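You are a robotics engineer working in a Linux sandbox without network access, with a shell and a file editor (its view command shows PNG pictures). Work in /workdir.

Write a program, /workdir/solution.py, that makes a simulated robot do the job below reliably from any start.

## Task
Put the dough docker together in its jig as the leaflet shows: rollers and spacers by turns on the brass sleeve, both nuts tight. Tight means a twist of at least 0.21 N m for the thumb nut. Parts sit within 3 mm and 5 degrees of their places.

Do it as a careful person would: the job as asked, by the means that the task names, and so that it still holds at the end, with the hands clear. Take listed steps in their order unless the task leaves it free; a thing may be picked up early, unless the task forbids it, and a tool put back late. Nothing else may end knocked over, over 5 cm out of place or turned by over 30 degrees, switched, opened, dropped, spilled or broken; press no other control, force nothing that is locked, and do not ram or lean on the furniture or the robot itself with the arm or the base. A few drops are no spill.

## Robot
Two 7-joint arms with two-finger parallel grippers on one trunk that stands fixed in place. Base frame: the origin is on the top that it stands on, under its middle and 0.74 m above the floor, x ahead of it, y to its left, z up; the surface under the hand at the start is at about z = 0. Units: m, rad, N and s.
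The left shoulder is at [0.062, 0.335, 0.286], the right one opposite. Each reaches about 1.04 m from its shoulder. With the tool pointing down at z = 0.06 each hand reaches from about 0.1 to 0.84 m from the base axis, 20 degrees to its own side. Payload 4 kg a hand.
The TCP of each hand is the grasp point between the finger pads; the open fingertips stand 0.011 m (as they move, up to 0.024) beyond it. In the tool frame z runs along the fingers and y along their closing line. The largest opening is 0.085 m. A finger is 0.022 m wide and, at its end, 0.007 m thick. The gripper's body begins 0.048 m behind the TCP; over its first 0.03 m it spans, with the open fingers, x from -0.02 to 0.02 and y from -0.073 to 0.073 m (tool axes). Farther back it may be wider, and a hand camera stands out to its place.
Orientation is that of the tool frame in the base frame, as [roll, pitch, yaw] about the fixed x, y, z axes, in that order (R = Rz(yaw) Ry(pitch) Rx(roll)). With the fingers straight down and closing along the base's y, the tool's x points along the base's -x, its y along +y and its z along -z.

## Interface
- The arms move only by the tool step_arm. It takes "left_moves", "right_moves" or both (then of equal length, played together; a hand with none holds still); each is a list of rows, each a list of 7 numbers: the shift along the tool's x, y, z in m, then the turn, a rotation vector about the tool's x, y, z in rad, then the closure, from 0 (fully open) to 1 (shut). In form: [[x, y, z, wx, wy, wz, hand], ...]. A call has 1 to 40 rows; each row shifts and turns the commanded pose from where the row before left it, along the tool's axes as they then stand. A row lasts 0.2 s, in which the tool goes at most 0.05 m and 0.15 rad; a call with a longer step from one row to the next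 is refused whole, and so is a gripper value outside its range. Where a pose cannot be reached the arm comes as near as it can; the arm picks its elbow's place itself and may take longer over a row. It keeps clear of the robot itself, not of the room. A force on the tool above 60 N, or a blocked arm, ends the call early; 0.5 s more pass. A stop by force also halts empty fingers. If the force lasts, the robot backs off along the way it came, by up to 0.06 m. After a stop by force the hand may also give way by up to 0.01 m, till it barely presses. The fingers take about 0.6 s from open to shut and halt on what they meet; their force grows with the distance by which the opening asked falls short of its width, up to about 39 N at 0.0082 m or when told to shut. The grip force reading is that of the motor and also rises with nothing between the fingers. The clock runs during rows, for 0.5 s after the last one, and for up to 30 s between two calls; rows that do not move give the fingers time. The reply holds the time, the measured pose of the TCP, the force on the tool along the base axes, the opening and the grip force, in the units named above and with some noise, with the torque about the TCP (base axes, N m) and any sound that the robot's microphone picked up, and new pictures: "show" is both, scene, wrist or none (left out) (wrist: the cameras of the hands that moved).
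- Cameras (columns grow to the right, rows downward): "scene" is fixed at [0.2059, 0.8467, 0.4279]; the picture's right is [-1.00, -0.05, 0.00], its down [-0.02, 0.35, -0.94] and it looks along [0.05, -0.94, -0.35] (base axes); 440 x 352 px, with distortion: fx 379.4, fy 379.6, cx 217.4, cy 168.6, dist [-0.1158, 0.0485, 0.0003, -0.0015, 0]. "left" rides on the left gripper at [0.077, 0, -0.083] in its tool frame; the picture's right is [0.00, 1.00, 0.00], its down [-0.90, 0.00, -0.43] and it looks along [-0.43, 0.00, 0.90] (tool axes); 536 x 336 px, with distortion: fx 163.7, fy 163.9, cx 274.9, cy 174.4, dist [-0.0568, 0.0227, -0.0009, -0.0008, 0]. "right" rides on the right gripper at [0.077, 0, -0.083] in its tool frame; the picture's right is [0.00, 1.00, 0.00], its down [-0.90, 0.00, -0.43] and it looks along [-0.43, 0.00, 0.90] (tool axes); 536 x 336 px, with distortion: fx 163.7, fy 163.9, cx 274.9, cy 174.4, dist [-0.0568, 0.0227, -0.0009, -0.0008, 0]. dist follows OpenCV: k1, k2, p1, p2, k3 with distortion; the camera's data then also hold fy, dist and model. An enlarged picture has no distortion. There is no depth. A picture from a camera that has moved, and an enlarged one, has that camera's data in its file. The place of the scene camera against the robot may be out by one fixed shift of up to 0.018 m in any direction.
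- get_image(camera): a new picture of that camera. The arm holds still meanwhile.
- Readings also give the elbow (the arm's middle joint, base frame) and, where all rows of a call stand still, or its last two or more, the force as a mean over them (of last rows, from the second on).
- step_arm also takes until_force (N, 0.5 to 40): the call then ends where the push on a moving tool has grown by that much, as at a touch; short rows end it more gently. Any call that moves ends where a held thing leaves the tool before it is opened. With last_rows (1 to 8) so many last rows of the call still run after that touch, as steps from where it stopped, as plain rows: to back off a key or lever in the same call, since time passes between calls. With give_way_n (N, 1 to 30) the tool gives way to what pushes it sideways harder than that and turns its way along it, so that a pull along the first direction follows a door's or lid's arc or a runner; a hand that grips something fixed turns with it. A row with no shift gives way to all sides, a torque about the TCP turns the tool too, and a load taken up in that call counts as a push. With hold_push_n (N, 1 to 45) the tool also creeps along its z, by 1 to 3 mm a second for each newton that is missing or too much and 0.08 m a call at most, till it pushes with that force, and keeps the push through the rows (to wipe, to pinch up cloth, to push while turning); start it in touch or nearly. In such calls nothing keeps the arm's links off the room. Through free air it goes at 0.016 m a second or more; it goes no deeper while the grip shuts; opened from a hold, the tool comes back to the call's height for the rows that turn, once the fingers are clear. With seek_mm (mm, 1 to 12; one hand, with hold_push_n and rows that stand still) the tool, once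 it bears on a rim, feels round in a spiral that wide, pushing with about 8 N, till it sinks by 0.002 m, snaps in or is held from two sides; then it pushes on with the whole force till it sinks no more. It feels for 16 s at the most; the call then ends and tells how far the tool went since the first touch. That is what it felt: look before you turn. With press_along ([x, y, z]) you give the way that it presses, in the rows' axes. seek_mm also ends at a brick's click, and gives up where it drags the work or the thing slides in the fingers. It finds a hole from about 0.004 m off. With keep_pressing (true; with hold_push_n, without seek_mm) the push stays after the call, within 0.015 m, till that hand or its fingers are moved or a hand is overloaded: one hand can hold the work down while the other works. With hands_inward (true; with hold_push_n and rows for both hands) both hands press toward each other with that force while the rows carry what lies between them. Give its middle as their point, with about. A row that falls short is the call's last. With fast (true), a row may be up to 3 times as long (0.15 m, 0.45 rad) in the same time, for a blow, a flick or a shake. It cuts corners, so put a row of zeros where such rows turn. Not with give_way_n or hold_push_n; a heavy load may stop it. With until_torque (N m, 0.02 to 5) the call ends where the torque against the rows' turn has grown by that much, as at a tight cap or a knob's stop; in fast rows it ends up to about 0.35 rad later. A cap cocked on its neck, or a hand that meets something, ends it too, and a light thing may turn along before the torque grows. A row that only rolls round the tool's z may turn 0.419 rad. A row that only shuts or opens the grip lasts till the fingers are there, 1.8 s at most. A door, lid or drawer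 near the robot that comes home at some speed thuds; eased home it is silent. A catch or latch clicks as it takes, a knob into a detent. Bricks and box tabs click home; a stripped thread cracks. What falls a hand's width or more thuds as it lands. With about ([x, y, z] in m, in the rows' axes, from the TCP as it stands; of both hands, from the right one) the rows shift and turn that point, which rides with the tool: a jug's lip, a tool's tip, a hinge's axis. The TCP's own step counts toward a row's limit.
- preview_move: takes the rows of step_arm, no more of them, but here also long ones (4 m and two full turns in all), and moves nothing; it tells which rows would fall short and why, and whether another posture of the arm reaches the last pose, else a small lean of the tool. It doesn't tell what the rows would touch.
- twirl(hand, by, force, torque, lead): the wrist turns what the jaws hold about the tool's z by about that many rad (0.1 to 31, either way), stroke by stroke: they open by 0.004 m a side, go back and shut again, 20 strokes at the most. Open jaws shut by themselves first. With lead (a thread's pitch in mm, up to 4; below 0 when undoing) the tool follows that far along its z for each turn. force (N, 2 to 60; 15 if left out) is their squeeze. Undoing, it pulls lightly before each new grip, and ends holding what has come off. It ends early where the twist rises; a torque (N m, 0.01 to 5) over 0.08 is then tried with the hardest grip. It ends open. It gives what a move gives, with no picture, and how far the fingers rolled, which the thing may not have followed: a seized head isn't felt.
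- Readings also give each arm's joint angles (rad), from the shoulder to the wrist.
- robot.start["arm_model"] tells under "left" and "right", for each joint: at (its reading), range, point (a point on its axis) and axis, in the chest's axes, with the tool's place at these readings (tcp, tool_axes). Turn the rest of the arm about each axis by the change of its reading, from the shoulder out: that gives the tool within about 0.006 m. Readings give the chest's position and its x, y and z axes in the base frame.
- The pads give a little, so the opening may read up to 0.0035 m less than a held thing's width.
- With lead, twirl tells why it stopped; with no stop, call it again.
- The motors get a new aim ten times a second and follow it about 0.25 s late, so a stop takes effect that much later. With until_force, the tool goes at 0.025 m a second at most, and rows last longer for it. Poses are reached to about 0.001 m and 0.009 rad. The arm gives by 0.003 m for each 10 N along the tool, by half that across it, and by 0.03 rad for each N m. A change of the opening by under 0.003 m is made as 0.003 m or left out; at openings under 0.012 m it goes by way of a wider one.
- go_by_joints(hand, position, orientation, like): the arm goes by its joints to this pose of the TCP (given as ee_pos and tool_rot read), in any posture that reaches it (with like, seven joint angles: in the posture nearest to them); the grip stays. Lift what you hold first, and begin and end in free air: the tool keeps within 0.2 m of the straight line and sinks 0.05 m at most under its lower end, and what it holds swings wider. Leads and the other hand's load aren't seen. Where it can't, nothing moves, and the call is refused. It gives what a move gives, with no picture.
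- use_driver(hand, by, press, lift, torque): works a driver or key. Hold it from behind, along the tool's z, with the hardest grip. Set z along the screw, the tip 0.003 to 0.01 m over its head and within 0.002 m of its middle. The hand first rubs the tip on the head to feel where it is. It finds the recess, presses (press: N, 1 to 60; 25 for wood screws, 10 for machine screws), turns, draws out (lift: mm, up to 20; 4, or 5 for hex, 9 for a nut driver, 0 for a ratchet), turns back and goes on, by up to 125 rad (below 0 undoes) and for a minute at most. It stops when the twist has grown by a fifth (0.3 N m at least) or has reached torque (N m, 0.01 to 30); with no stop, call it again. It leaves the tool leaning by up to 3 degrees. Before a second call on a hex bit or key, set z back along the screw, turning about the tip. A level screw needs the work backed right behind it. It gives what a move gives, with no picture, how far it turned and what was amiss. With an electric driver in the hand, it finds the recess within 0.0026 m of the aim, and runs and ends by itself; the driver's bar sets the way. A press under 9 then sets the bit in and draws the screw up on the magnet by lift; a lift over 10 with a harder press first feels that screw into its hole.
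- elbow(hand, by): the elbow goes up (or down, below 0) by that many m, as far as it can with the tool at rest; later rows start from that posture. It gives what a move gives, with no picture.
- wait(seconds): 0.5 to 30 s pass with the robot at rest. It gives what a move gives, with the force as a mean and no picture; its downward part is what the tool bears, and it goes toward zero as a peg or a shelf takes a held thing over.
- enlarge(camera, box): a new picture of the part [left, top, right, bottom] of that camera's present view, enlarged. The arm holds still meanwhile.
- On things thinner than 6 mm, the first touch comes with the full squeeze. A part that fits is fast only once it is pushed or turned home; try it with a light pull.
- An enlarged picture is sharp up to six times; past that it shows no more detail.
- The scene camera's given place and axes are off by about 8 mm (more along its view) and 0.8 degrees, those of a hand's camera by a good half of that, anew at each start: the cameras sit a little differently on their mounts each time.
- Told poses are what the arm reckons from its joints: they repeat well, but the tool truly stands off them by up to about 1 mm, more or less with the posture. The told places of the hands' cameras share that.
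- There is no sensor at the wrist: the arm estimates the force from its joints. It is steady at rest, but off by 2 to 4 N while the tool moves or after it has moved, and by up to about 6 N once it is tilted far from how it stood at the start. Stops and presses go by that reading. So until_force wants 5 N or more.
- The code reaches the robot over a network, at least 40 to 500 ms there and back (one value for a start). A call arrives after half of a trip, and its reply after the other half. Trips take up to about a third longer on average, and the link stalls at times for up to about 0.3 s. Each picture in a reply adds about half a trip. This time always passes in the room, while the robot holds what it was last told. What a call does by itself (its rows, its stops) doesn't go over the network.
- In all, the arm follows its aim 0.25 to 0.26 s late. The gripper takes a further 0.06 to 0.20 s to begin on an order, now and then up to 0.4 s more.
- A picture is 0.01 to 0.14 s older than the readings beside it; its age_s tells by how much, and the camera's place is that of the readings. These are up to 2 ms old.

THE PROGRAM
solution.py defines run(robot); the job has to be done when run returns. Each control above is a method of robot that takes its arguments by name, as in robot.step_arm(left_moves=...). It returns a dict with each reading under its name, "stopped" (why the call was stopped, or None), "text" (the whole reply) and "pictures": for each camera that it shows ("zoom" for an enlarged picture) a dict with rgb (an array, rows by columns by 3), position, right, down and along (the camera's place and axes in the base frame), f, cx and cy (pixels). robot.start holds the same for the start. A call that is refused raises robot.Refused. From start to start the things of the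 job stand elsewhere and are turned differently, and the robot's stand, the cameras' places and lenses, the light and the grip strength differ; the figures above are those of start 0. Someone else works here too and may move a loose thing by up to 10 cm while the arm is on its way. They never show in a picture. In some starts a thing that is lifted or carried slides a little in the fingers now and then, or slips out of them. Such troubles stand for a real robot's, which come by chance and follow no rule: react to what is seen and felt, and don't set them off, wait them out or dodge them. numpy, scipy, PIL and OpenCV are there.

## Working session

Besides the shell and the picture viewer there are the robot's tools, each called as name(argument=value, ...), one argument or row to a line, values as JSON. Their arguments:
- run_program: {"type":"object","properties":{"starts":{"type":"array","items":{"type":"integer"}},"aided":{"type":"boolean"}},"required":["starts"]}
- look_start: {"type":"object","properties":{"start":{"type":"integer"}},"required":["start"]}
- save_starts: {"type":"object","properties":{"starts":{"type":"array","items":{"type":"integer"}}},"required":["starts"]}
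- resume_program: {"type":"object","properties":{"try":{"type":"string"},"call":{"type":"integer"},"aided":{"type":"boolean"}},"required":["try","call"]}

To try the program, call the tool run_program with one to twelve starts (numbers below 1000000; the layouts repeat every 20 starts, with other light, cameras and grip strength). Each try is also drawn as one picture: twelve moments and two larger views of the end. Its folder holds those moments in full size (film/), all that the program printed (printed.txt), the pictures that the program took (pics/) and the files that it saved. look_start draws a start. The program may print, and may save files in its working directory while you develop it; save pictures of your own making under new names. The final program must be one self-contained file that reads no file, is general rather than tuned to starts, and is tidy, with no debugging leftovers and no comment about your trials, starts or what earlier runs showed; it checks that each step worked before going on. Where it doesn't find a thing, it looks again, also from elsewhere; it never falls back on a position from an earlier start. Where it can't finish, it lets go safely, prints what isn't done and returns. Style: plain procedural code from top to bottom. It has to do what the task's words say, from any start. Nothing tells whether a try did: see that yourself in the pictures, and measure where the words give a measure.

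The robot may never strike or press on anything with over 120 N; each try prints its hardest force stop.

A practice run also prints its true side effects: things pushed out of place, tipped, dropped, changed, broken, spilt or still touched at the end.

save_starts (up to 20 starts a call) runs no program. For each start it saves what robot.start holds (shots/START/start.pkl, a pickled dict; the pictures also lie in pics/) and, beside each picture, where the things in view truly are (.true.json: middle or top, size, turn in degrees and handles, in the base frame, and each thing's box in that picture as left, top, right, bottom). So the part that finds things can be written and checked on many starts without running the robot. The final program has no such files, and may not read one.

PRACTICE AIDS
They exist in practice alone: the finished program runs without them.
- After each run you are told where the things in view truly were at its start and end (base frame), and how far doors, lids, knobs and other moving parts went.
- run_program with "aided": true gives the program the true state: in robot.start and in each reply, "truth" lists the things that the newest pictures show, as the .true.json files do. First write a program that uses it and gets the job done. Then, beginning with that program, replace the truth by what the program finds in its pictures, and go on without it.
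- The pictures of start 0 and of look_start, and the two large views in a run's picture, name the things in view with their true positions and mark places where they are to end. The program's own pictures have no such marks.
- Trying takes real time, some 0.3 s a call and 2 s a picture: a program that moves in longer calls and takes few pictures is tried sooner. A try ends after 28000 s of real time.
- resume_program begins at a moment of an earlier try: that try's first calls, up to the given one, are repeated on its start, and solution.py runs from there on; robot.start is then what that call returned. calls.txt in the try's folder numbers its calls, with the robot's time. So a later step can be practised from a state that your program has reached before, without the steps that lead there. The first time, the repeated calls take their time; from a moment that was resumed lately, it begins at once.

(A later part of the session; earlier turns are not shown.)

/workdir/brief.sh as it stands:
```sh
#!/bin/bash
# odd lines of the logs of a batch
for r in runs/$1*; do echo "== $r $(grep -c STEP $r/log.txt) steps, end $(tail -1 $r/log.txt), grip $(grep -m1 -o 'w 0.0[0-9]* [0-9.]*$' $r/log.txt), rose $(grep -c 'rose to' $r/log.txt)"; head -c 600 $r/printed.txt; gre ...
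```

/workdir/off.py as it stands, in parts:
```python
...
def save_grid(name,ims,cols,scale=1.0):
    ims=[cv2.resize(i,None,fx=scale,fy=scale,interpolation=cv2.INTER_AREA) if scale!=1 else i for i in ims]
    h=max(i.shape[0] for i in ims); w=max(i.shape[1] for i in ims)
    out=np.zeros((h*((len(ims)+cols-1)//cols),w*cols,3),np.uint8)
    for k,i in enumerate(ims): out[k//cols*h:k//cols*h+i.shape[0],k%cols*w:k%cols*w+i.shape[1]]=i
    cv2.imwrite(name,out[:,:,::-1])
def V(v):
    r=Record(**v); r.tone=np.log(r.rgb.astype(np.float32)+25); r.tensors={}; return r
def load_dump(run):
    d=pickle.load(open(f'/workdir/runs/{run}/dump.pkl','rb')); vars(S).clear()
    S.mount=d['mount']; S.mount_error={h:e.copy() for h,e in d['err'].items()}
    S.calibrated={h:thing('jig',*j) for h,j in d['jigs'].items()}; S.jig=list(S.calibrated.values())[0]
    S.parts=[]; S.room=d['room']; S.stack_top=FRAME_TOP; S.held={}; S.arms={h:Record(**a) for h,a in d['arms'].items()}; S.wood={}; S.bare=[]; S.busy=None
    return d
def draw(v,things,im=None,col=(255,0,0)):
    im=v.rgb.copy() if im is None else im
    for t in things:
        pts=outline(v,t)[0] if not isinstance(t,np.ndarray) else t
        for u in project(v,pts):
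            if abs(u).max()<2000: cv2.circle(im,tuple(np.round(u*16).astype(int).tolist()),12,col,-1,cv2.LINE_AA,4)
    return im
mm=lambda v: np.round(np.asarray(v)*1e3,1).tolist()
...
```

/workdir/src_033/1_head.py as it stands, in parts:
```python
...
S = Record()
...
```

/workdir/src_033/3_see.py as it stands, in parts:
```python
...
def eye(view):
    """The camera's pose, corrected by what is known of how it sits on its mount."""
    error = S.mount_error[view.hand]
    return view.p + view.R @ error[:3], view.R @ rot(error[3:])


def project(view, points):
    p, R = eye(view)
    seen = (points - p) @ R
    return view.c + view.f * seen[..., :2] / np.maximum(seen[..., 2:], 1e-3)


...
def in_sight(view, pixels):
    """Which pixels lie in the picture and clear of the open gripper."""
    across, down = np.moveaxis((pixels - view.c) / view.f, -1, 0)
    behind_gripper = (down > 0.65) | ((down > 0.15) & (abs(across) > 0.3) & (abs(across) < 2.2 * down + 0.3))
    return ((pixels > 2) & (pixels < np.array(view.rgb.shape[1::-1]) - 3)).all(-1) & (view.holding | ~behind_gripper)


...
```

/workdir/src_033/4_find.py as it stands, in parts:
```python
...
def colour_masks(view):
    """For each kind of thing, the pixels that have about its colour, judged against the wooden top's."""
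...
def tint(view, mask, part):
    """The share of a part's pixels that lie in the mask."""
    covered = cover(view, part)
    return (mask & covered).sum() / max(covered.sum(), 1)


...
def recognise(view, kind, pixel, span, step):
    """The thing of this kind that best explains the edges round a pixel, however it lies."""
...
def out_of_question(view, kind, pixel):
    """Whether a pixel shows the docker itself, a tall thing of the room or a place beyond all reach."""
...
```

run_program(
  starts=[120,124,128,129,131,132,135,138,139,121,122,125],
)

```text
start 120: the program ran to its end; ended at 882 s after 464 calls; force stops 0; side effects: none; picture: runs/033_start120/film.png
truly, at the start (base frame, m): brass sleeve middle [0.407, -0.313, 0.054], turned -96.0 degrees; wooden grip middle [0.487, -0.227, 0.046], turned 138.0 degrees; pin roller middle [0.129, 0.238, 0.005], turned -47.0 degrees; pin roller middle [0.172, 0.091, 0.005], turned -35.0 degrees; pin roller middle [0.27, 0.159, 0.005], turned -155.0 degrees; pin roller middle [0.318, 0.065, 0.005], turned 177.0 degrees; pin roller middle [0.363, 0.171, 0.005], turned 142.0 degrees; green spacer middle [0.221, -0.053, 0.005], turned 51.0 degrees; green spacer middle [0.062, -0.094, 0.005], turned 161.0 degrees; green spacer middle [0.162, -0.067, 0.005], turned 113.0 degrees; green spacer middle [0.204, -0.188, 0.005], turned -131.0 degrees; side plate middle [0.323, -0.35, 0.021], turned -96.0 degrees; thumb nut middle [0.084, -0.176, 0.007], turned -98.0 degrees; thumb nut middle [0.235, -0.316, 0.015], turned -161.0 degrees; docker leaflet middle [0.546, 0.205, 0.133], turned -98.0 degrees; almond ring middle [0.445, -0.542, 0.011], turned -90.0 degrees
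truly, at the end (base frame, m): brass sleeve middle [0.31, -0.055, 0.063], turned -91.0 degrees; wooden grip middle [0.487, -0.227, 0.046], turned 138.0 degrees; pin roller middle [0.129, 0.238, 0.005], turned -47.0 degrees; pin roller middle [0.311, -0.054, 0.042], turned 19.0 degrees; pin roller middle [0.311, -0.055, 0.062], turned 121.0 degrees; pin roller middle [0.31, -0.054, 0.022], turned -179.0 degrees; pin roller middle [0.31, -0.055, 0.082], turned 135.0 degrees; green spacer middle [0.31, -0.054, 0.032], turned 54.0 degrees; green spacer middle [0.311, -0.054, 0.092], turned -167.0 degrees; green spacer middle [0.31, -0.055, 0.072], turned 149.0 degrees; green spacer middle [0.31, -0.054, 0.052], turned -118.0 degrees; side plate middle [0.323, -0.349, 0.021], turned -96.0 degrees; thumb nut middle [0.084, -0.176, 0.007], turned -98.0 degrees; thumb nut middle [0.234, -0.316, 0.015], turned -161.0 degrees; ring cake leaflet middle [0.623, -0.62, 0.133], turned -90.0 degrees; almond ring middle [0.445, -0.542, 0.011], turned -90.0 degrees
Stopped: no loose roller that can be taken is to be seen. Not done: roller, grip, plate, nut, nut.

start 124: the program ran to its end; ended at 1238 s after 547 calls; force stops 0; side effects: none; picture: runs/033_start124/film.png
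truly, at the start (base frame, m): brass sleeve middle [0.312, 0.333, 0.054], turned 48.0 degrees; wooden grip middle [0.388, 0.083, 0.046], turned 119.0 degrees; pin roller middle [0.26, -0.216, 0.005], turned 72.0 degrees; pin roller middle [0.357, -0.119, 0.005], turned 58.0 degrees; pin roller middle [0.101, -0.044, 0.005], turned 126.0 degrees; pin roller middle [0.07, 0.091, 0.005], turned 145.0 degrees; green spacer middle [0.301, 0.051, 0.005], turned 166.0 degrees; green spacer middle [0.272, 0.009, 0.005], turned -40.0 degrees; green spacer middle [0.336, 0.112, 0.005], turned 106.0 degrees; green spacer middle [0.393, -0.006, 0.005], turned -21.0 degrees; side plate middle [0.402, 0.312, 0.021], turned 48.0 degrees; thumb nut middle [0.509, 0.146, 0.007], turned 122.0 degrees; thumb nut middle [0.595, 0.212, 0.007], turned 95.0 degrees; almond ring middle [0.457, 0.521, 0.011], turned 45.0 degrees; docker frame middle [0.247, 0.12, 0.069], turned 45.0 degrees; almond ring middle [0.617, 0.408, 0.011], turned 45.0 degrees
truly, at the end (base frame, m): brass sleeve middle [0.209, 0.082, 0.063], turned 23.0 degrees; wooden grip middle [0.287, 0.159, 0.063], turned 127.0 degrees; pin roller middle [0.21, 0.081, 0.081], turned 90.0 degrees; pin roller middle [0.21, 0.081, 0.062], turned 106.0 degrees; pin roller middle [0.21, 0.081, 0.101], turned -75.0 degrees; pin roller middle [0.21, 0.081, 0.042], turned 91.0 degrees; pin roller middle [0.21, 0.081, 0.022], turned 137.0 degrees; green spacer middle [0.209, 0.081, 0.032], turned 170.0 degrees; green spacer middle [0.209, 0.081, 0.071], turned -16.0 degrees; green spacer middle [0.21, 0.081, 0.052], turned 124.0 degrees; side plate middle [0.248, 0.121, 0.111], turned 45.0 degrees; thumb nut middle [0.209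, 0.081, 0.121], turned 135.0 degrees; thumb nut middle [0.286, 0.16, 0.121], turned 88.0 degrees; docker frame middle [0.248, 0.121, 0.069], turned 45.0 degrees; blue parts board middle [0.402, 0.312, 0.015], turned 48.0 degrees; ring cake leaflet middle [0.386, 0.703, 0.133], turned 45.0 degrees

start 128: the program ran to its end; ended at 1207 s after 527 calls; force stops 0; side effects: none; picture: runs/033_start128/film.png
truly, at the start (base frame, m): brass sleeve middle [0.473, -0.234, 0.054], turned -81.0 degrees; wooden grip middle [0.456, -0.354, 0.054], turned -75.0 degrees; pin roller middle [0.201, 0.231, 0.005], turned 140.0 degrees; pin roller middle [0.229, 0.102, 0.005], turned -89.0 degrees; pin roller middle [0.473, 0.253, 0.005], turned -38.0 degrees; pin roller middle [0.352, 0.164, 0.005], turned -28.0 degrees; pin roller middle [0.489, 0.089, 0.005], turned 167.0 degrees; green spacer middle [0.249, 0.008, 0.005], turned -78.0 degrees; green spacer middle [0.154, -0.003, 0.005], turned -87.0 degrees; green spacer middle [0.296, -0.02, 0.005], turned 101.0 degrees; green spacer middle [0.172, -0.119, 0.005], turned 119.0 degrees; side plate middle [0.401, -0.291, 0.021], turned -81.0 degrees; thumb nut middle [0.343, -0.251, 0.015], turned 30.0 degrees; thumb nut middle [0.184, -0.329, 0.007], turned -59.0 degrees; docker frame middle [0.36, -0.06, 0.069], turned -90.0 degrees; blue parts board middle [0.401, -0.291, 0.015], turned -81.0 degrees
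truly, at the end (base frame, m): brass sleeve middle [0.361, -0.005, 0.063], turned -70.0 degrees; wooden grip middle [0.36, -0.115, 0.063], turned -32.0 degrees; pin roller middle [0.36, -0.005, 0.081], turned 105.0 degrees; pin roller middle [0.361, -0.004, 0.042], turned -74.0 degrees; pin roller middle [0.36, -0.005, 0.101], turned -60.0 degrees; pin roller middle [0.36, -0.005, 0.062], turned -60.0 degrees; pin roller middle [0.36, -0.004, 0.022], turned 151.0 degrees; green spacer middle [0.36, -0.005, 0.052], turned -46.0 degrees; green spacer middle [0.36, -0.005, 0.091], turned -100.0 degrees; green spacer middle [0.361, -0.004, 0.032], turned 109.0 degrees; green spacer middle [0.361, -0.005, 0.071], turned 153.0 degrees; side plate middle [0.36, -0.06, 0.111], turned -90.0 degrees; thumb nut middle [0.361, -0.005, 0.121], turned 18.0 degrees; thumb nut middle [0.36, -0.115, 0.121], turned -48.0 degrees; docker frame middle [0.36, -0.06, 0.069], turned -90.0 degrees; chocolate figure seven middle [0.235, -0.77, 0.037], turned -90.0 degrees

start 129: the program ran to its end; ended at 1274 s after 529 calls; force stops 0; side effects: none; picture: runs/033_start129/film.png
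truly, at the start (base frame, m): brass sleeve middle [0.484, -0.363, 0.054], turned -93.0 degrees; wooden grip middle [0.489, -0.237, 0.046], turned 69.0 degrees; pin roller middle [0.21, 0.05, 0.005], turned -78.0 degrees; pin roller middle [0.38, 0.216, 0.005], turned -24.0 degrees; pin roller middle [0.373, 0.016, 0.005], turned -174.0 degrees; pin roller middle [0.471, 0.065, 0.005], turned 32.0 degrees; green spacer middle [0.166, -0.174, 0.005], turned -97.0 degrees; green spacer middle [0.256, -0.099, 0.005], turned -58.0 degrees; green spacer middle [0.2, -0.25, 0.005], turned -29.0 degrees; green spacer middle [0.267, -0.227, 0.005], turned -118.0 degrees; side plate middle [0.401, -0.403, 0.021], turned -93.0 degrees; thumb nut middle [0.203, -0.406, 0.007], turned -59.0 degrees; thumb nut middle [0.131, -0.393, 0.007], turned 70.0 degrees; ring baking sheet middle [0.385, -0.677, 0.005], turned -90.0 degrees; almond ring middle [0.495, -0.592, 0.011], turned -90.0 degrees; almond ring middle [0.302, -0.625, 0.011], turned -90.0 degrees
truly, at the end (base frame, m): brass sleeve middle [0.36, -0.106, 0.063], turned -48.0 degrees; wooden grip middle [0.359, -0.216, 0.063], turned 55.0 degrees; pin roller middle [0.36, -0.105, 0.081], turned -166.0 degrees; pin roller middle [0.36, -0.105, 0.062], turned -61.0 degrees; pin roller middle [0.36, -0.105, 0.101], turned -61.0 degrees; pin roller middle [0.36, -0.106, 0.022], turned 179.0 degrees; pin roller middle [0.36, -0.105, 0.042], turned 14.0 degrees; green spacer middle [0.36, -0.105, 0.091], turned -74.0 degrees; green spacer middle [0.36, -0.105, 0.052], turned -47.0 degrees; green spacer middle [0.36, -0.105, 0.071], turned -12.0 degrees; green spacer middle [0.36, -0.105, 0.032], turned -96.0 degrees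; side plate middle [0.36, -0.16, 0.111], turned -91.0 degrees; thumb nut middle [0.361, -0.106, 0.121], turned -48.0 degrees; thumb nut middle [0.359, -0.216, 0.121], turned 31.0 degrees; docker frame middle [0.36, -0.161, 0.069], turned -91.0 degrees; blue parts board middle [0.401, -0.403, 0.015], turned -93.0 degrees

start 131: the program ran to its end; ended at 1229 s after 553 calls; force stops 0; side effects: none; picture: runs/033_start131/film.png
truly, at the start (base frame, m): brass sleeve middle [0.393, -0.246, 0.054], turned -86.0 degrees; wooden grip middle [0.418, 0.025, 0.046], turned 83.0 degrees; pin roller middle [0.075, 0.118, 0.005], turned 54.0 degrees; pin roller middle [0.218, 0.084, 0.005], turned 106.0 degrees; pin roller middle [0.209, 0.223, 0.005], turned 41.0 degrees; pin roller middle [0.355, 0.085, 0.005], turned -92.0 degrees; pin roller middle [0.429, 0.175, 0.005], turned 139.0 degrees; green spacer middle [0.185, 0.014, 0.005], turned -128.0 degrees; green spacer middle [0.221, -0.065, 0.005], turned 168.0 degrees; green spacer middle [0.153, -0.079, 0.005], turned -17.0 degrees; green spacer middle [0.157, -0.133, 0.005], turned 23.0 degrees; side plate middle [0.316, -0.296, 0.021], turned -86.0 degrees; thumb nut middle [0.206, -0.266, 0.015], turned 174.0 degrees; thumb nut middle [0.256, -0.361, 0.015], turned -120.0 degrees; docker leaflet middle [0.611, 0.161, 0.133], turned -92.0 degrees; docker frame middle [0.31, -0.06, 0.069], turned -90.0 degrees
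truly, at the end (base frame, m): brass sleeve middle [0.31, -0.006, 0.063], turned -76.0 degrees; wooden grip middle [0.31, -0.116, 0.063], turned 71.0 degrees; pin roller middle [0.31, -0.005, 0.081], turned 15.0 degrees; pin roller middle [0.31, -0.005, 0.042], turned 136.0 degrees; pin roller middle [0.31, -0.005, 0.101], turned 31.0 degrees; pin roller middle [0.309, -0.006, 0.022], turned -121.0 degrees; pin roller middle [0.31, -0.005, 0.062], turned 120.0 degrees; green spacer middle [0.31, -0.005, 0.052], turned -107.0 degrees; green spacer middle [0.31, -0.005, 0.032], turned 173.0 degrees; green spacer middle [0.309, -0.005, 0.071], turned 0.0 degrees; green spacer middle [0.31, -0.005, 0.091], turned 6.0 degrees; side plate middle [0.31, -0.06, 0.111], turned -90.0 degrees; thumb nut middle [0.31, -0.005, 0.121], turned 160.0 degrees; thumb nut middle [0.31, -0.115, 0.121], turned -133.0 degrees; docker frame middle [0.31, -0.06, 0.069], turned -90.0 degrees; blue parts board middle [0.316, -0.296, 0.015], turned -86.0 degrees

start 132: the program ran to its end; ended at 1413 s after 540 calls; force stops 0; side effects: none; picture: runs/033_start132/film.png
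truly, at the start (base frame, m): brass sleeve middle [0.398, -0.318, 0.054], turned -91.0 degrees; wooden grip middle [0.204, -0.446, 0.054], turned 159.0 degrees; pin roller middle [0.228, 0.266, 0.005], turned -169.0 degrees; pin roller middle [0.15, 0.149, 0.005], turned -65.0 degrees; pin roller middle [0.259, 0.069, 0.005], turned 8.0 degrees; pin roller middle [0.455, -0.006, 0.005], turned 91.0 degrees; pin roller middle [0.413, 0.122, 0.005], turned -93.0 degrees; green spacer middle [0.148, -0.011, 0.005], turned -78.0 degrees; green spacer middle [0.225, -0.1, 0.005], turned 45.0 degrees; green spacer middle [0.15, -0.134, 0.005], turned 50.0 degrees; green spacer middle [0.156, -0.186, 0.005], turned -87.0 degrees; side plate middle [0.318, -0.362, 0.021], turned -91.0 degrees; thumb nut middle [0.246, -0.231, 0.007], turned -98.0 degrees; thumb nut middle [0.269, -0.425, 0.015], turned 175.0 degrees; ring cake leaflet middle [0.623, -0.62, 0.133], turned -90.0 degrees; almond ring middle [0.445, -0.542, 0.011], turned -90.0 degrees
truly, at the end (base frame, m): brass sleeve middle [0.311, -0.055, 0.063], turned -66.0 degrees; wooden grip middle [0.309, -0.165, 0.063], turned -150.0 degrees; pin roller middle [0.31, -0.054, 0.101], turned 150.0 degrees; pin roller middle [0.31, -0.055, 0.081], turned -105.0 degrees; pin roller middle [0.31, -0.055, 0.042], turned 15.0 degrees; pin roller middle [0.311, -0.055, 0.022], turned 89.0 degrees; pin roller middle [0.31, -0.055, 0.062], turned -120.0 degrees; green spacer middle [0.31, -0.055, 0.032], turned 63.0 degrees; side plate middle [0.31, -0.11, 0.111], turned -91.0 degrees; thumb nut middle [0.311, -0.055, 0.121], turned -127.0 degrees; thumb nut middle [0.309, -0.165, 0.121], turned 155.0 degrees; docker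 frame middle [0.31, -0.11, 0.069], turned -91.0 degrees; chocolate star topper middle [0.215, -0.725, 0.039], turned -90.0 degrees; chocolate figure seven middle [0.185, -0.821, 0.037], turned -90.0 degrees; blue parts board middle [0.318, -0.362, 0.015], turned -91.0 degrees; almond ring middle [0.415, -0.69, 0.011], turned -90.0 degrees

start 135: the program ran to its end; ended at 649 s after 412 calls; force stops 0; side effects: none; picture: runs/033_start135/film.png
truly, at the start (base frame, m): brass sleeve middle [0.711, 0.092, 0.054], turned -8.0 degrees; wooden grip middle [0.758, 0.055, 0.054], turned 132.0 degrees; pin roller middle [0.179, -0.097, 0.005], turned 100.0 degrees; pin roller middle [0.325, -0.109, 0.005], turned -57.0 degrees; pin roller middle [0.165, 0.073, 0.005], turned 79.0 degrees; pin roller middle [0.329, 0.004, 0.005], turned -23.0 degrees; pin roller middle [0.275, 0.1, 0.005], turned 66.0 degrees; green spacer middle [0.399, -0.216, 0.005], turned -154.0 degrees; green spacer middle [0.572, -0.234, 0.005], turned -111.0 degrees; green spacer middle [0.458, -0.116, 0.005], turned -5.0 degrees; green spacer middle [0.566, -0.138, 0.005], turned -40.0 degrees; side plate middle [0.744, 0.006, 0.021], turned -8.0 degrees; thumb nut middle [0.657, -0.098, 0.015], turned 116.0 degrees; thumb nut middle [0.793, -0.213, 0.007], turned 9.0 degrees; docker leaflet middle [0.412, 0.265, 0.133], turned 1.0 degrees; docker frame middle [0.51, -0.04, 0.069], turned 0.0 degrees
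truly, at the end (base frame, m): brass sleeve middle [0.456, -0.04, 0.063], turned -40.0 degrees; wooden grip middle [0.758, 0.055, 0.054], turned 132.0 degrees; pin roller middle [0.455, -0.04, 0.081], turned 135.0 degrees; pin roller middle [0.456, -0.04, 0.042], turned -42.0 degrees; pin roller middle [0.456, -0.04, 0.101], turned 150.0 degrees; pin roller middle [0.456, -0.04, 0.022], turned -28.0 degrees; pin roller middle [0.456, -0.04, 0.062], turned 90.0 degrees; green spacer middle [0.455, -0.04, 0.091], turned -133.0 degrees; green spacer middle [0.455, -0.04, 0.071], turned -111.0 degrees; green spacer middle [0.455, -0.04, 0.032], turned 8.0 degrees; green spacer middle [0.455, -0.039, 0.052], turned -45.0 degrees; side plate middle [0.744, 0.006, 0.021], turned -8.0 degrees; thumb nut middle [0.657, -0.098, 0.015], turned 116.0 degrees; thumb nut middle [0.793, -0.213, 0.007], turned 9.0 degrees; docker leaflet middle [0.412, 0.265, 0.133], turned 1.0 degrees; blue parts board middle [0.744, 0.006, 0.015], turned -8.0 degrees
Stopped: no loose grip that can be taken is to be seen. Not done: grip, plate, nut, nut.

start 138: the program ran to its end; ended at 1259 s after 560 calls; force stops 0; side effects: none; picture: runs/033_start138/film.png
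truly, at the start (base frame, m): brass sleeve middle [0.462, -0.301, 0.054], turned -89.0 degrees; wooden grip middle [0.472, -0.044, 0.046], turned 168.0 degrees; pin roller middle [0.207, 0.25, 0.005], turned 46.0 degrees; pin roller middle [0.252, 0.045, 0.005], turned -162.0 degrees; pin roller middle [0.339, 0.259, 0.005], turned 79.0 degrees; pin roller middle [0.375, 0.032, 0.005], turned 176.0 degrees; pin roller middle [0.358, 0.127, 0.005], turned -157.0 degrees; green spacer middle [0.214, -0.026, 0.005], turned -138.0 degrees; green spacer middle [0.163, -0.146, 0.005], turned -156.0 degrees; green spacer middle [0.269, -0.138, 0.005], turned -162.0 degrees; green spacer middle [0.156, -0.209, 0.005], turned -115.0 degrees; side plate middle [0.383, -0.347, 0.021], turned -89.0 degrees; thumb nut middle [0.048, -0.207, 0.007], turned 29.0 degrees; thumb nut middle [0.295, -0.428, 0.015], turned -28.0 degrees; docker leaflet middle [0.637, 0.043, 0.133], turned -87.0 degrees; blue parts board middle [0.383, -0.347, 0.015], turned -89.0 degrees
truly, at the end (base frame, m): brass sleeve middle [0.361, -0.055, 0.063], turned -85.0 degrees; wooden grip middle [0.359, -0.165, 0.063], turned 154.0 degrees; pin roller middle [0.36, -0.055, 0.101], turned -1.0 degrees; pin roller middle [0.36, -0.054, 0.042], turned -164.0 degrees; pin roller middle [0.361, -0.055, 0.081], turned 105.0 degrees; pin roller middle [0.36, -0.054, 0.022], turned -179.0 degrees; pin roller middle [0.36, -0.055, 0.062], turned 150.0 degrees; green spacer middle [0.36, -0.055, 0.052], turned -114.0 degrees; green spacer middle [0.36, -0.055, 0.032], turned -145.0 degrees; side plate middle [0.36, -0.11, 0.111], turned -90.0 degrees; thumb nut middle [0.36, -0.165, 0.121], turned 54.0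 degrees; thumb nut middle [0.361, -0.055, 0.121], turned 16.0 degrees; docker frame middle [0.36, -0.11, 0.069], turned -90.0 degrees; chocolate star topper middle [0.265, -0.725, 0.039], turned -90.0 degrees; chocolate figure seven middle [0.235, -0.821, 0.037], turned -90.0 degrees; blue parts board middle [0.383, -0.347, 0.015], turned -89.0 degrees

start 139: the program ran to its end; ended at 1386 s after 569 calls; force stops 0; side effects: none; picture: runs/033_start139/film.png
truly, at the start (base frame, m): brass sleeve middle [0.442, -0.304, 0.054], turned -95.0 degrees; wooden grip middle [0.228, -0.195, 0.046], turned -81.0 degrees; pin roller middle [0.189, 0.079, 0.005], turned -23.0 degrees; pin roller middle [0.351, 0.227, 0.005], turned 71.0 degrees; pin roller middle [0.356, 0.071, 0.005], turned -8.0 degrees; pin roller middle [0.453, 0.072, 0.005], turned -70.0 degrees; green spacer middle [0.264, 0.057, 0.005], turned -149.0 degrees; green spacer middle [0.21, -0.074, 0.005], turned 26.0 degrees; green spacer middle [0.119, -0.066, 0.005], turned 22.0 degrees; green spacer middle [0.159, -0.2, 0.005], turned -175.0 degrees; side plate middle [0.358, -0.342, 0.021], turned -95.0 degrees; thumb nut middle [0.134, -0.367, 0.007], turned -70.0 degrees; docker leaflet middle [0.617, 0.077, 0.133], turned -87.0 degrees; almond ring middle [0.445, -0.542, 0.011], turned -90.0 degrees; blue parts board middle [0.358, -0.342, 0.015], turned -95.0 degrees; docker frame middle [0.31, -0.11, 0.069], turned -90.0 degrees
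truly, at the end (base frame, m): brass sleeve middle [0.31, -0.055, 0.063], turned -97.0 degrees; wooden grip middle [0.309, -0.166, 0.063], turned -19.0 degrees; pin roller middle [0.31, -0.055, 0.101], turned -152.0 degrees; pin roller middle [0.31, -0.055, 0.042], turned 45.0 degrees; pin roller middle [0.31, -0.056, 0.081], turned 43.0 degrees; pin roller middle [0.309, -0.055, 0.022], turned -36.0 degrees; pin roller middle [0.31, -0.055, 0.062], turned -91.0 degrees; green spacer middle [0.31, -0.055, 0.052], turned -153.0 degrees; green spacer middle [0.309, -0.055, 0.032], turned 26.0 degrees; side plate middle [0.309, -0.11, 0.111], turned -91.0 degrees; thumb nut middle [0.311, -0.056, 0.121], turned 161.0 degrees; thumb nut middle [0.309, -0.166, 0.121], turned -137.0 degrees; docker frame middle [0.31, -0.111, 0.069], turned -91.0 degrees; blue parts board middle [0.358, -0.342, 0.015], turned -95.0 degrees

start 121: the program ran to its end; ended at 1150 s after 526 calls; force stops 0; side effects: none; picture: runs/033_start121/film.png
truly, at the start (base frame, m): brass sleeve middle [0.466, -0.305, 0.054], turned -86.0 degrees; wooden grip middle [0.443, -0.085, 0.046], turned 96.0 degrees; pin roller middle [0.252, 0.247, 0.005], turned 63.0 degrees; pin roller middle [0.218, 0.123, 0.005], turned -97.0 degrees; pin roller middle [0.391, 0.273, 0.005], turned -170.0 degrees; pin roller middle [0.377, 0.091, 0.005], turned 146.0 degrees; pin roller middle [0.489, 0.121, 0.005], turned 152.0 degrees; green spacer middle [0.302, 0.07, 0.005], turned 40.0 degrees; green spacer middle [0.274, -0.067, 0.005], turned -49.0 degrees; green spacer middle [0.263, -0.207, 0.005], turned -161.0 degrees; green spacer middle [0.21, -0.196, 0.005], turned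 105.0 degrees; side plate middle [0.389, -0.355, 0.021], turned -86.0 degrees; thumb nut middle [0.16, -0.129, 0.007], turned 17.0 degrees; thumb nut middle [0.321, -0.426, 0.015], turned -31.0 degrees; docker leaflet middle [0.67, 0.112, 0.133], turned -92.0 degrees; blue parts board middle [0.389, -0.355, 0.015], turned -86.0 degrees
truly, at the end (base frame, m): brass sleeve middle [0.361, -0.055, 0.063], turned -71.0 degrees; wooden grip middle [0.36, -0.164, 0.063], turned 77.0 degrees; pin roller middle [0.36, -0.054, 0.081], turned 44.0 degrees; pin roller middle [0.361, -0.054, 0.062], turned -89.0 degrees; pin roller middle [0.36, -0.055, 0.101], turned 178.0 degrees; pin roller middle [0.36, -0.054, 0.022], turned 119.0 degrees; pin roller middle [0.36, -0.055, 0.042], turned 135.0 degrees; side plate middle [0.361, -0.11, 0.111], turned -90.0 degrees; thumb nut middle [0.361, -0.055, 0.121], turned -28.0 degrees; thumb nut middle [0.36, -0.165, 0.121], turned 62.0 degrees; docker frame middle [0.36, -0.11, 0.069], turned -90.0 degrees; blue parts board middle [0.389, -0.355, 0.015], turned -86.0 degrees

start 122: the program ran to its end; ended at 1235 s after 524 calls; force stops 0; side effects: none; picture: runs/033_start122/film.png
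truly, at the start (base frame, m): brass sleeve middle [0.453, -0.248, 0.054], turned -88.0 degrees; wooden grip middle [0.206, -0.198, 0.046], turned 123.0 degrees; pin roller middle [0.251, 0.271, 0.005], turned 111.0 degrees; pin roller middle [0.223, 0.081, 0.005], turned 26.0 degrees; pin roller middle [0.292, 0.178, 0.005], turned -111.0 degrees; pin roller middle [0.379, 0.107, 0.005], turned 85.0 degrees; pin roller middle [0.47, 0.169, 0.005], turned -18.0 degrees; green spacer middle [0.243, 0.007, 0.005], turned 89.0 degrees; green spacer middle [0.225, -0.14, 0.005], turned -18.0 degrees; green spacer middle [0.2, -0.085, 0.005], turned 131.0 degrees; green spacer middle [0.274, -0.089, 0.005], turned -126.0 degrees; side plate middle [0.375, -0.296, 0.021], turned -88.0 degrees; thumb nut middle [0.313, -0.202, 0.015], turned 138.0 degrees; thumb nut middle [0.149, -0.246, 0.007], turned -47.0 degrees; blue parts board middle [0.375, -0.296, 0.015], turned -88.0 degrees; docker leaflet middle [0.641, 0.226, 0.133], turned -90.0 degrees
truly, at the end (base frame, m): brass sleeve middle [0.361, -0.005, 0.063], turned -80.0 degrees; wooden grip middle [0.36, -0.115, 0.063], turned 106.0 degrees; pin roller middle [0.361, -0.006, 0.101], turned 90.0 degrees; pin roller middle [0.361, -0.005, 0.042], turned 45.0 degrees; pin roller middle [0.361, -0.005, 0.062], turned -180.0 degrees; pin roller middle [0.361, -0.006, 0.022], turned 64.0 degrees; pin roller middle [0.361, -0.006, 0.081], turned -45.0 degrees; green spacer middle [0.361, -0.006, 0.052], turned 99.0 degrees; green spacer middle [0.361, -0.005, 0.071], turned 27.0 degrees; green spacer middle [0.361, -0.006, 0.091], turned 162.0 degrees; green spacer middle [0.36, -0.005, 0.032], turned -112.0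 degrees; side plate middle [0.36, -0.06, 0.111], turned -90.0 degrees; thumb nut middle [0.36, -0.005, 0.121], turned 150.0 degrees; thumb nut middle [0.361, -0.115, 0.121], turned -46.0 degrees; docker frame middle [0.36, -0.06, 0.069], turned -90.0 degrees; chocolate figure seven middle [0.235, -0.771, 0.037], turned -90.0 degrees

start 125: the program ran to its end; ended at 1160 s after 535 calls; force stops 0; side effects: none; picture: runs/033_start125/film.png
truly, at the start (base frame, m): brass sleeve middle [0.406, -0.265, 0.054], turned -91.0 degrees; wooden grip middle [0.143, -0.418, 0.013], turned 96.0 degrees; pin roller middle [0.204, 0.258, 0.005], turned 168.0 degrees; pin roller middle [0.106, 0.073, 0.005], turned -69.0 degrees; pin roller middle [0.399, 0.329, 0.005], turned -149.0 degrees; pin roller middle [0.446, -0.001, 0.005], turned -60.0 degrees; pin roller middle [0.325, 0.19, 0.005], turned -46.0 degrees; green spacer middle [0.355, 0.07, 0.005], turned -149.0 degrees; green spacer middle [0.218, 0.13, 0.005], turned -128.0 degrees; green spacer middle [0.127, -0.07, 0.005], turned 113.0 degrees; green spacer middle [0.191, -0.047, 0.005], turned -139.0 degrees; side plate middle [0.326, -0.309, 0.021], turned -91.0 degrees; thumb nut middle [0.154, -0.2, 0.007], turned -63.0 degrees; thumb nut middle [0.216, -0.326, 0.015], turned -101.0 degrees; docker frame middle [0.31, -0.06, 0.069], turned -90.0 degrees; blue parts board middle [0.326, -0.309, 0.015], turned -91.0 degrees
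truly, at the end (base frame, m): brass sleeve middle [0.31, -0.006, 0.063], turned -68.0 degrees; wooden grip middle [0.309, -0.116, 0.063], turned 130.0 degrees; pin roller middle [0.31, -0.006, 0.081], turned 134.0 degrees; pin roller middle [0.31, -0.006, 0.042], turned -42.0 degrees; pin roller middle [0.31, -0.006, 0.101], turned 180.0 degrees; pin roller middle [0.309, -0.005, 0.022], turned -60.0 degrees; pin roller middle [0.31, -0.006, 0.062], turned -90.0 degrees; green spacer middle [0.309, -0.006, 0.052], turned -154.0 degrees; green spacer middle [0.309, -0.006, 0.091], turned -134.0 degrees; green spacer middle [0.31, -0.006, 0.071], turned 146.0 degrees; green spacer middle [0.31, -0.005, 0.032], turned -128.0 degrees; side plate middle [0.309, -0.061, 0.111], turned -91.0 degrees; thumb nut middle [0.311, -0.006, 0.121], turned -62.0 degrees; thumb nut middle [0.309, -0.116, 0.121], turned -112.0 degrees; docker frame middle [0.31, -0.061, 0.069], turned -91.0 degrees; chocolate figure seven middle [0.185, -0.771, 0.037], turned -90.0 degrees
```

```bash
cd /workdir; ./brief.sh 033 100 9; grep -A12 'STEP 9' runs/033_start120/log.txt | cut -c1-150; grep 'parts' runs/033_start120/log.txt; grep -A12 'STEP 10' runs/033_start135/log.txt | cut -c1-150; grep 'parts' runs/033_start135/log.txt
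```

```text
== runs/033_start120 10 steps, end 882 END cpu 241, grip w 0.0127 36.7, rose 0
Stopped: no loose roller that can be taken is to be seen. Not done: roller, grip, plate, nut, nut.
290 ! step_arm stopped in row 10 (left hand): the held thing left the tool ['heard: thud'] [230.0, 1
290 SLIPPED roller [230.0, 18.5, 189.6] 0.0
328 ! step_arm stopped in row 11 (left hand): the held thing left the tool ['heard: thud'] [301.3, -
328 SLIPPED roller [301.3, -2.3, 189.9] 0.0
346 on post roller None 0.26
== runs/033_start121 14 steps, end 1150 END cpu 48, grip w 0.0132 35.7, rose 6
== runs/033_start122 14 steps, end 1234 END cpu 52, grip w 0.0136 44.5, rose 6
962 plan nut [149.2, -246.0, 10.5] left refused 1
971 plan nut [149.2, -246.0, 10.5] left refused 2
981 plan nut [148.9, -246.1, 9.0] left refused 2
== runs/033_start124 14 steps, end 1238 END cpu 66, grip w 0.0133 42.2, rose 6
686 TAKE FAILED nut
== runs/033_start125 14 steps, end 1160 END cpu 60, grip w 0.0132 41.8, rose 6
== runs/033_start128 14 steps, end 1207 END cpu 58, grip w 0.0132 31.4, rose 6
== runs/033_start129 14 steps, end 1274 END cpu 51, grip w 0.0141 31.8, rose 6
977 plan nut [131.9, -393.3, 12.3] right refused 1
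980 plan nut [131.9, -393.3, 12.3] right refused 2
998 plan nut [131.8, -392.5, 10.9] right refused 2
1005 plan nut [131.7, -392.8, 9.0] right refused 2
== runs/033_start131 14 steps, end 1229 END cpu 69, grip w 0.0135 39.1, rose 6
287 grasp False lean 0 cost 0.65 w 0.0853 0.0
287 plan roller [217.1, 84.3, 5.0] left refused 1
290 examine left roller False [221.3, 73.7, 5.0] tilt 0 0.03
290 TAKE FAILED roller
== runs/033_start132 14 steps, end 1413 END cpu 64, grip w 0.0132 31.2, rose 6
== runs/033_start135 11 steps, end 649 END cpu 66, grip w 0.014 29.9, rose 0
Stopped: no loose grip that can be taken is to be seen. Not done: grip, plate, nut, nut.
== runs/033_start138 14 steps, end 1259 END cpu 83, grip w 0.014 42.5, rose 6
230 grasp False lean 0 cost 0.22 w 0.0853 0.2
230 plan roller [375.8, 32.6, 5.0] left refused 1
234 examine left roller False [384.7, 18.2, 5.0] tilt 0 0.04
234 TAKE FAILED roller
994 plan nut [47.6, -206.9, 9.8] left refused 1
999 plan nut [47.6, -206.9, 9.8] left refused 2
1005 plan nut [48.0, -206.4, 9.0] left refused 2
== runs/033_start139 14 steps, end 1386 END cpu 69, grip w 0.0141 29.5, rose 6
593 plan roller [105.2, 200.6, 8.5] right refused 1
597 plan roller [105.2, 200.6, 8.5] right refused 2
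601 plan roller [105.2, 200.6, 8.5] right refused 3
607 plan roller [105.2, 200.6, 8.5] right refused 4
610 plan roller [105.2, 200.6, 8.5] right refused 5
613 plan roller [105.2, 200.6, 8.5] right refused 6
620 plan roller [107.3, 202.3, 5.0] right refused 6
1032 plan nut [134.1, -367.2, 11.3] right refused 1
1047 plan nut [134.1, -367.2, 11.3] right refused 2
621 STEP 9 roller at 620.6
705    ! REFUSED go_by_joints right it found no way there; nothing moved [94.6, 273.0, 330.0] [1.5, 0.8, -0.0, 0.6, -0.0, 1.7, 1.6] from [-1.1, 0.1, 0
709    ! REFUSED go_by_joints right it found no way there; nothing moved [94.6, 273.0, 330.0] [1.5, 0.8, -0.0, 0.6, -0.0, 1.7, 1.6] from [0.2, 0.4, 0.
711    ! REFUSED go_by_joints right it found no way there; nothing moved [94.6, 273.0, 330.0] [1.5, 0.8, -0.0, 0.6, -0.0, 1.7, 1.6] from [0.8, 0.6, -0
882 END cpu 241
114 parts grip[487, -225, 44]:0.85 nut[236, -317, 14]:0.87 nut[84, -176, 11]:0.78 plate[323, -349, 21]:0.92 roller[363, 171, 9]:0.74 roller[317, 64, 8]:0.80 roller[267, 157, 9]:0.75 roller[170, 90, 8]:0.74 sleeve[407, -315, 49]:0.91 spacer[220, -53, 6]:0.90 spacer[161, -67, 5]:0.94 spacer[203, -187, 7]:0.91 spacer[61, -95, 6]:0.90 bare 63
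524 STEP 10 grip at 524.4
580    ! REFUSED go_by_joints left it found no way there; nothing moved [130.0, -270.0, 330.0] [1.5, 0.8, 0.0, 0.6, -0.0, 1.7, 0.1] from [1.5, 0.3, -0
583    ! REFUSED go_by_joints left it found no way there; nothing moved [130.0, -270.0, 330.0] [1.5, 0.8, 0.0, 0.6, -0.0, 1.7, 0.1] from [1.5, 0.5, -0
584    ! REFUSED go_by_joints left it found no way there; nothing moved [130.0, -270.0, 330.0] [1.5, 0.8, 0.0, 0.6, -0.0, 1.7, 0.1] from [1.5, 0.7, -0
649 END cpu 66
120 parts nut[657, -96, 14]:0.90 nut[792, -214, 12]:0.88 plate[743, 7, 20]:0.91 roller[275, 99, 9]:0.81 roller[165, 74, 9]:0.78 roller[328, 5, 9]:0.84 roller[180, -97, 9]:0.78 roller[324, -110, 9]:0.79 sleeve[713, 93, 49]:0.92 spacer[458, -115, 6]:0.91 spacer[398, -215, 5]:0.95 spacer[566, -138, 6]:0.92 spacer[572, -234, 6]:0.94 bare 70
```

```bash
cd /workdir && cat > _a.py <<'E'
from off import *
ims=[]
for s,kind,true in ((120,'roller',(.129,.238,.005)),(135,'grip',(.758,.055,.054))):
    d=load_dump(f'033_start{s}'); true=np.array(true); n=0
    for k,t in enumerate(d['tiles']):
        v=V(t); S.jig=S.calibrated[v.hand]
        if not in_sight(v,project(v,true)): continue
        m=colour_masks(v); u=project(v,true); p=recognise(v,kind,u,0.012,0.002)
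        print(s,k,v.hand,mm(eye(v)[0]),np.round(u),'ooq',bool(out_of_question(v,kind,u)),mm(p.p),round(p.score,2),'tint',round(tint(v,m[kind],p),2))
        if n<3 and (k<8 or k>len(d['tiles'])-17): 
            n+=1; im=v.rgb.copy(); cv2.circle(im,tuple(u.astype(int).tolist()),30,(255,0,0),1); ims.append(draw(v,[np.c_[S.room[:,:2],S.room[:,2]]],im,(255,255,0)))
    ims+=[ims[-1]*0]*(3-n)
save_grid('a.png',ims,3,0.85)
E
python3 _a.py
```

```text
120 1 left [102.9, 188.2, 439.9] [315. 144.] ooq False [128.5, 237.4, 8.9] 0.74 tint 0.34
120 10 left [157.4, 20.4, 410.4] [494.  85.] ooq False [128.1, 236.1, 7.9] 0.79 tint 0.36
120 11 left [132.1, 60.6, 410.4] [449. 115.] ooq False [127.9, 236.3, 8.1] 0.78 tint 0.36
120 18 left [-9.8, -111.7, 410.4] [525. 323.] ooq False [125.0, 234.9, 9.4] 0.51 tint 0.36
120 20 left [36.1, 92.5, 410.4] [399. 212.] ooq False [127.4, 237.3, 7.9] 0.75 tint 0.32
120 26 left [-13.6, 127.6, 410.1] [429. 296.] ooq False [127.0, 237.3, 8.7] 0.73 tint 0.28
120 27 left [187.2, 41.5, 409.8] [483.  47.] ooq False [128.7, 235.8, 7.9] 0.8 tint 0.37
135 4 left [615.9, 76.0, 430.6] [284. 157.] ooq True [758.5, 54.7, 50.5] 0.92 tint 0.71
135 6 left [595.0, 188.5, 401.4] [311. 276.] ooq True [758.8, 53.4, 50.4] 0.82 tint 0.83
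135 19 right [595.4, -126.8, 413.5] [211. 257.] ooq True [759.0, 56.4, 51.3] 0.84 tint 0.57
135 26 left [640.0, 92.7, 401.1] [137.  72.] ooq True [757.7, 54.6, 51.9] 0.92 tint 0.79
135 31 left [652.6, 143.9, 401.2] [411.  66.] ooq True [756.9, 54.4, 52.2] 0.89 tint 0.83
```

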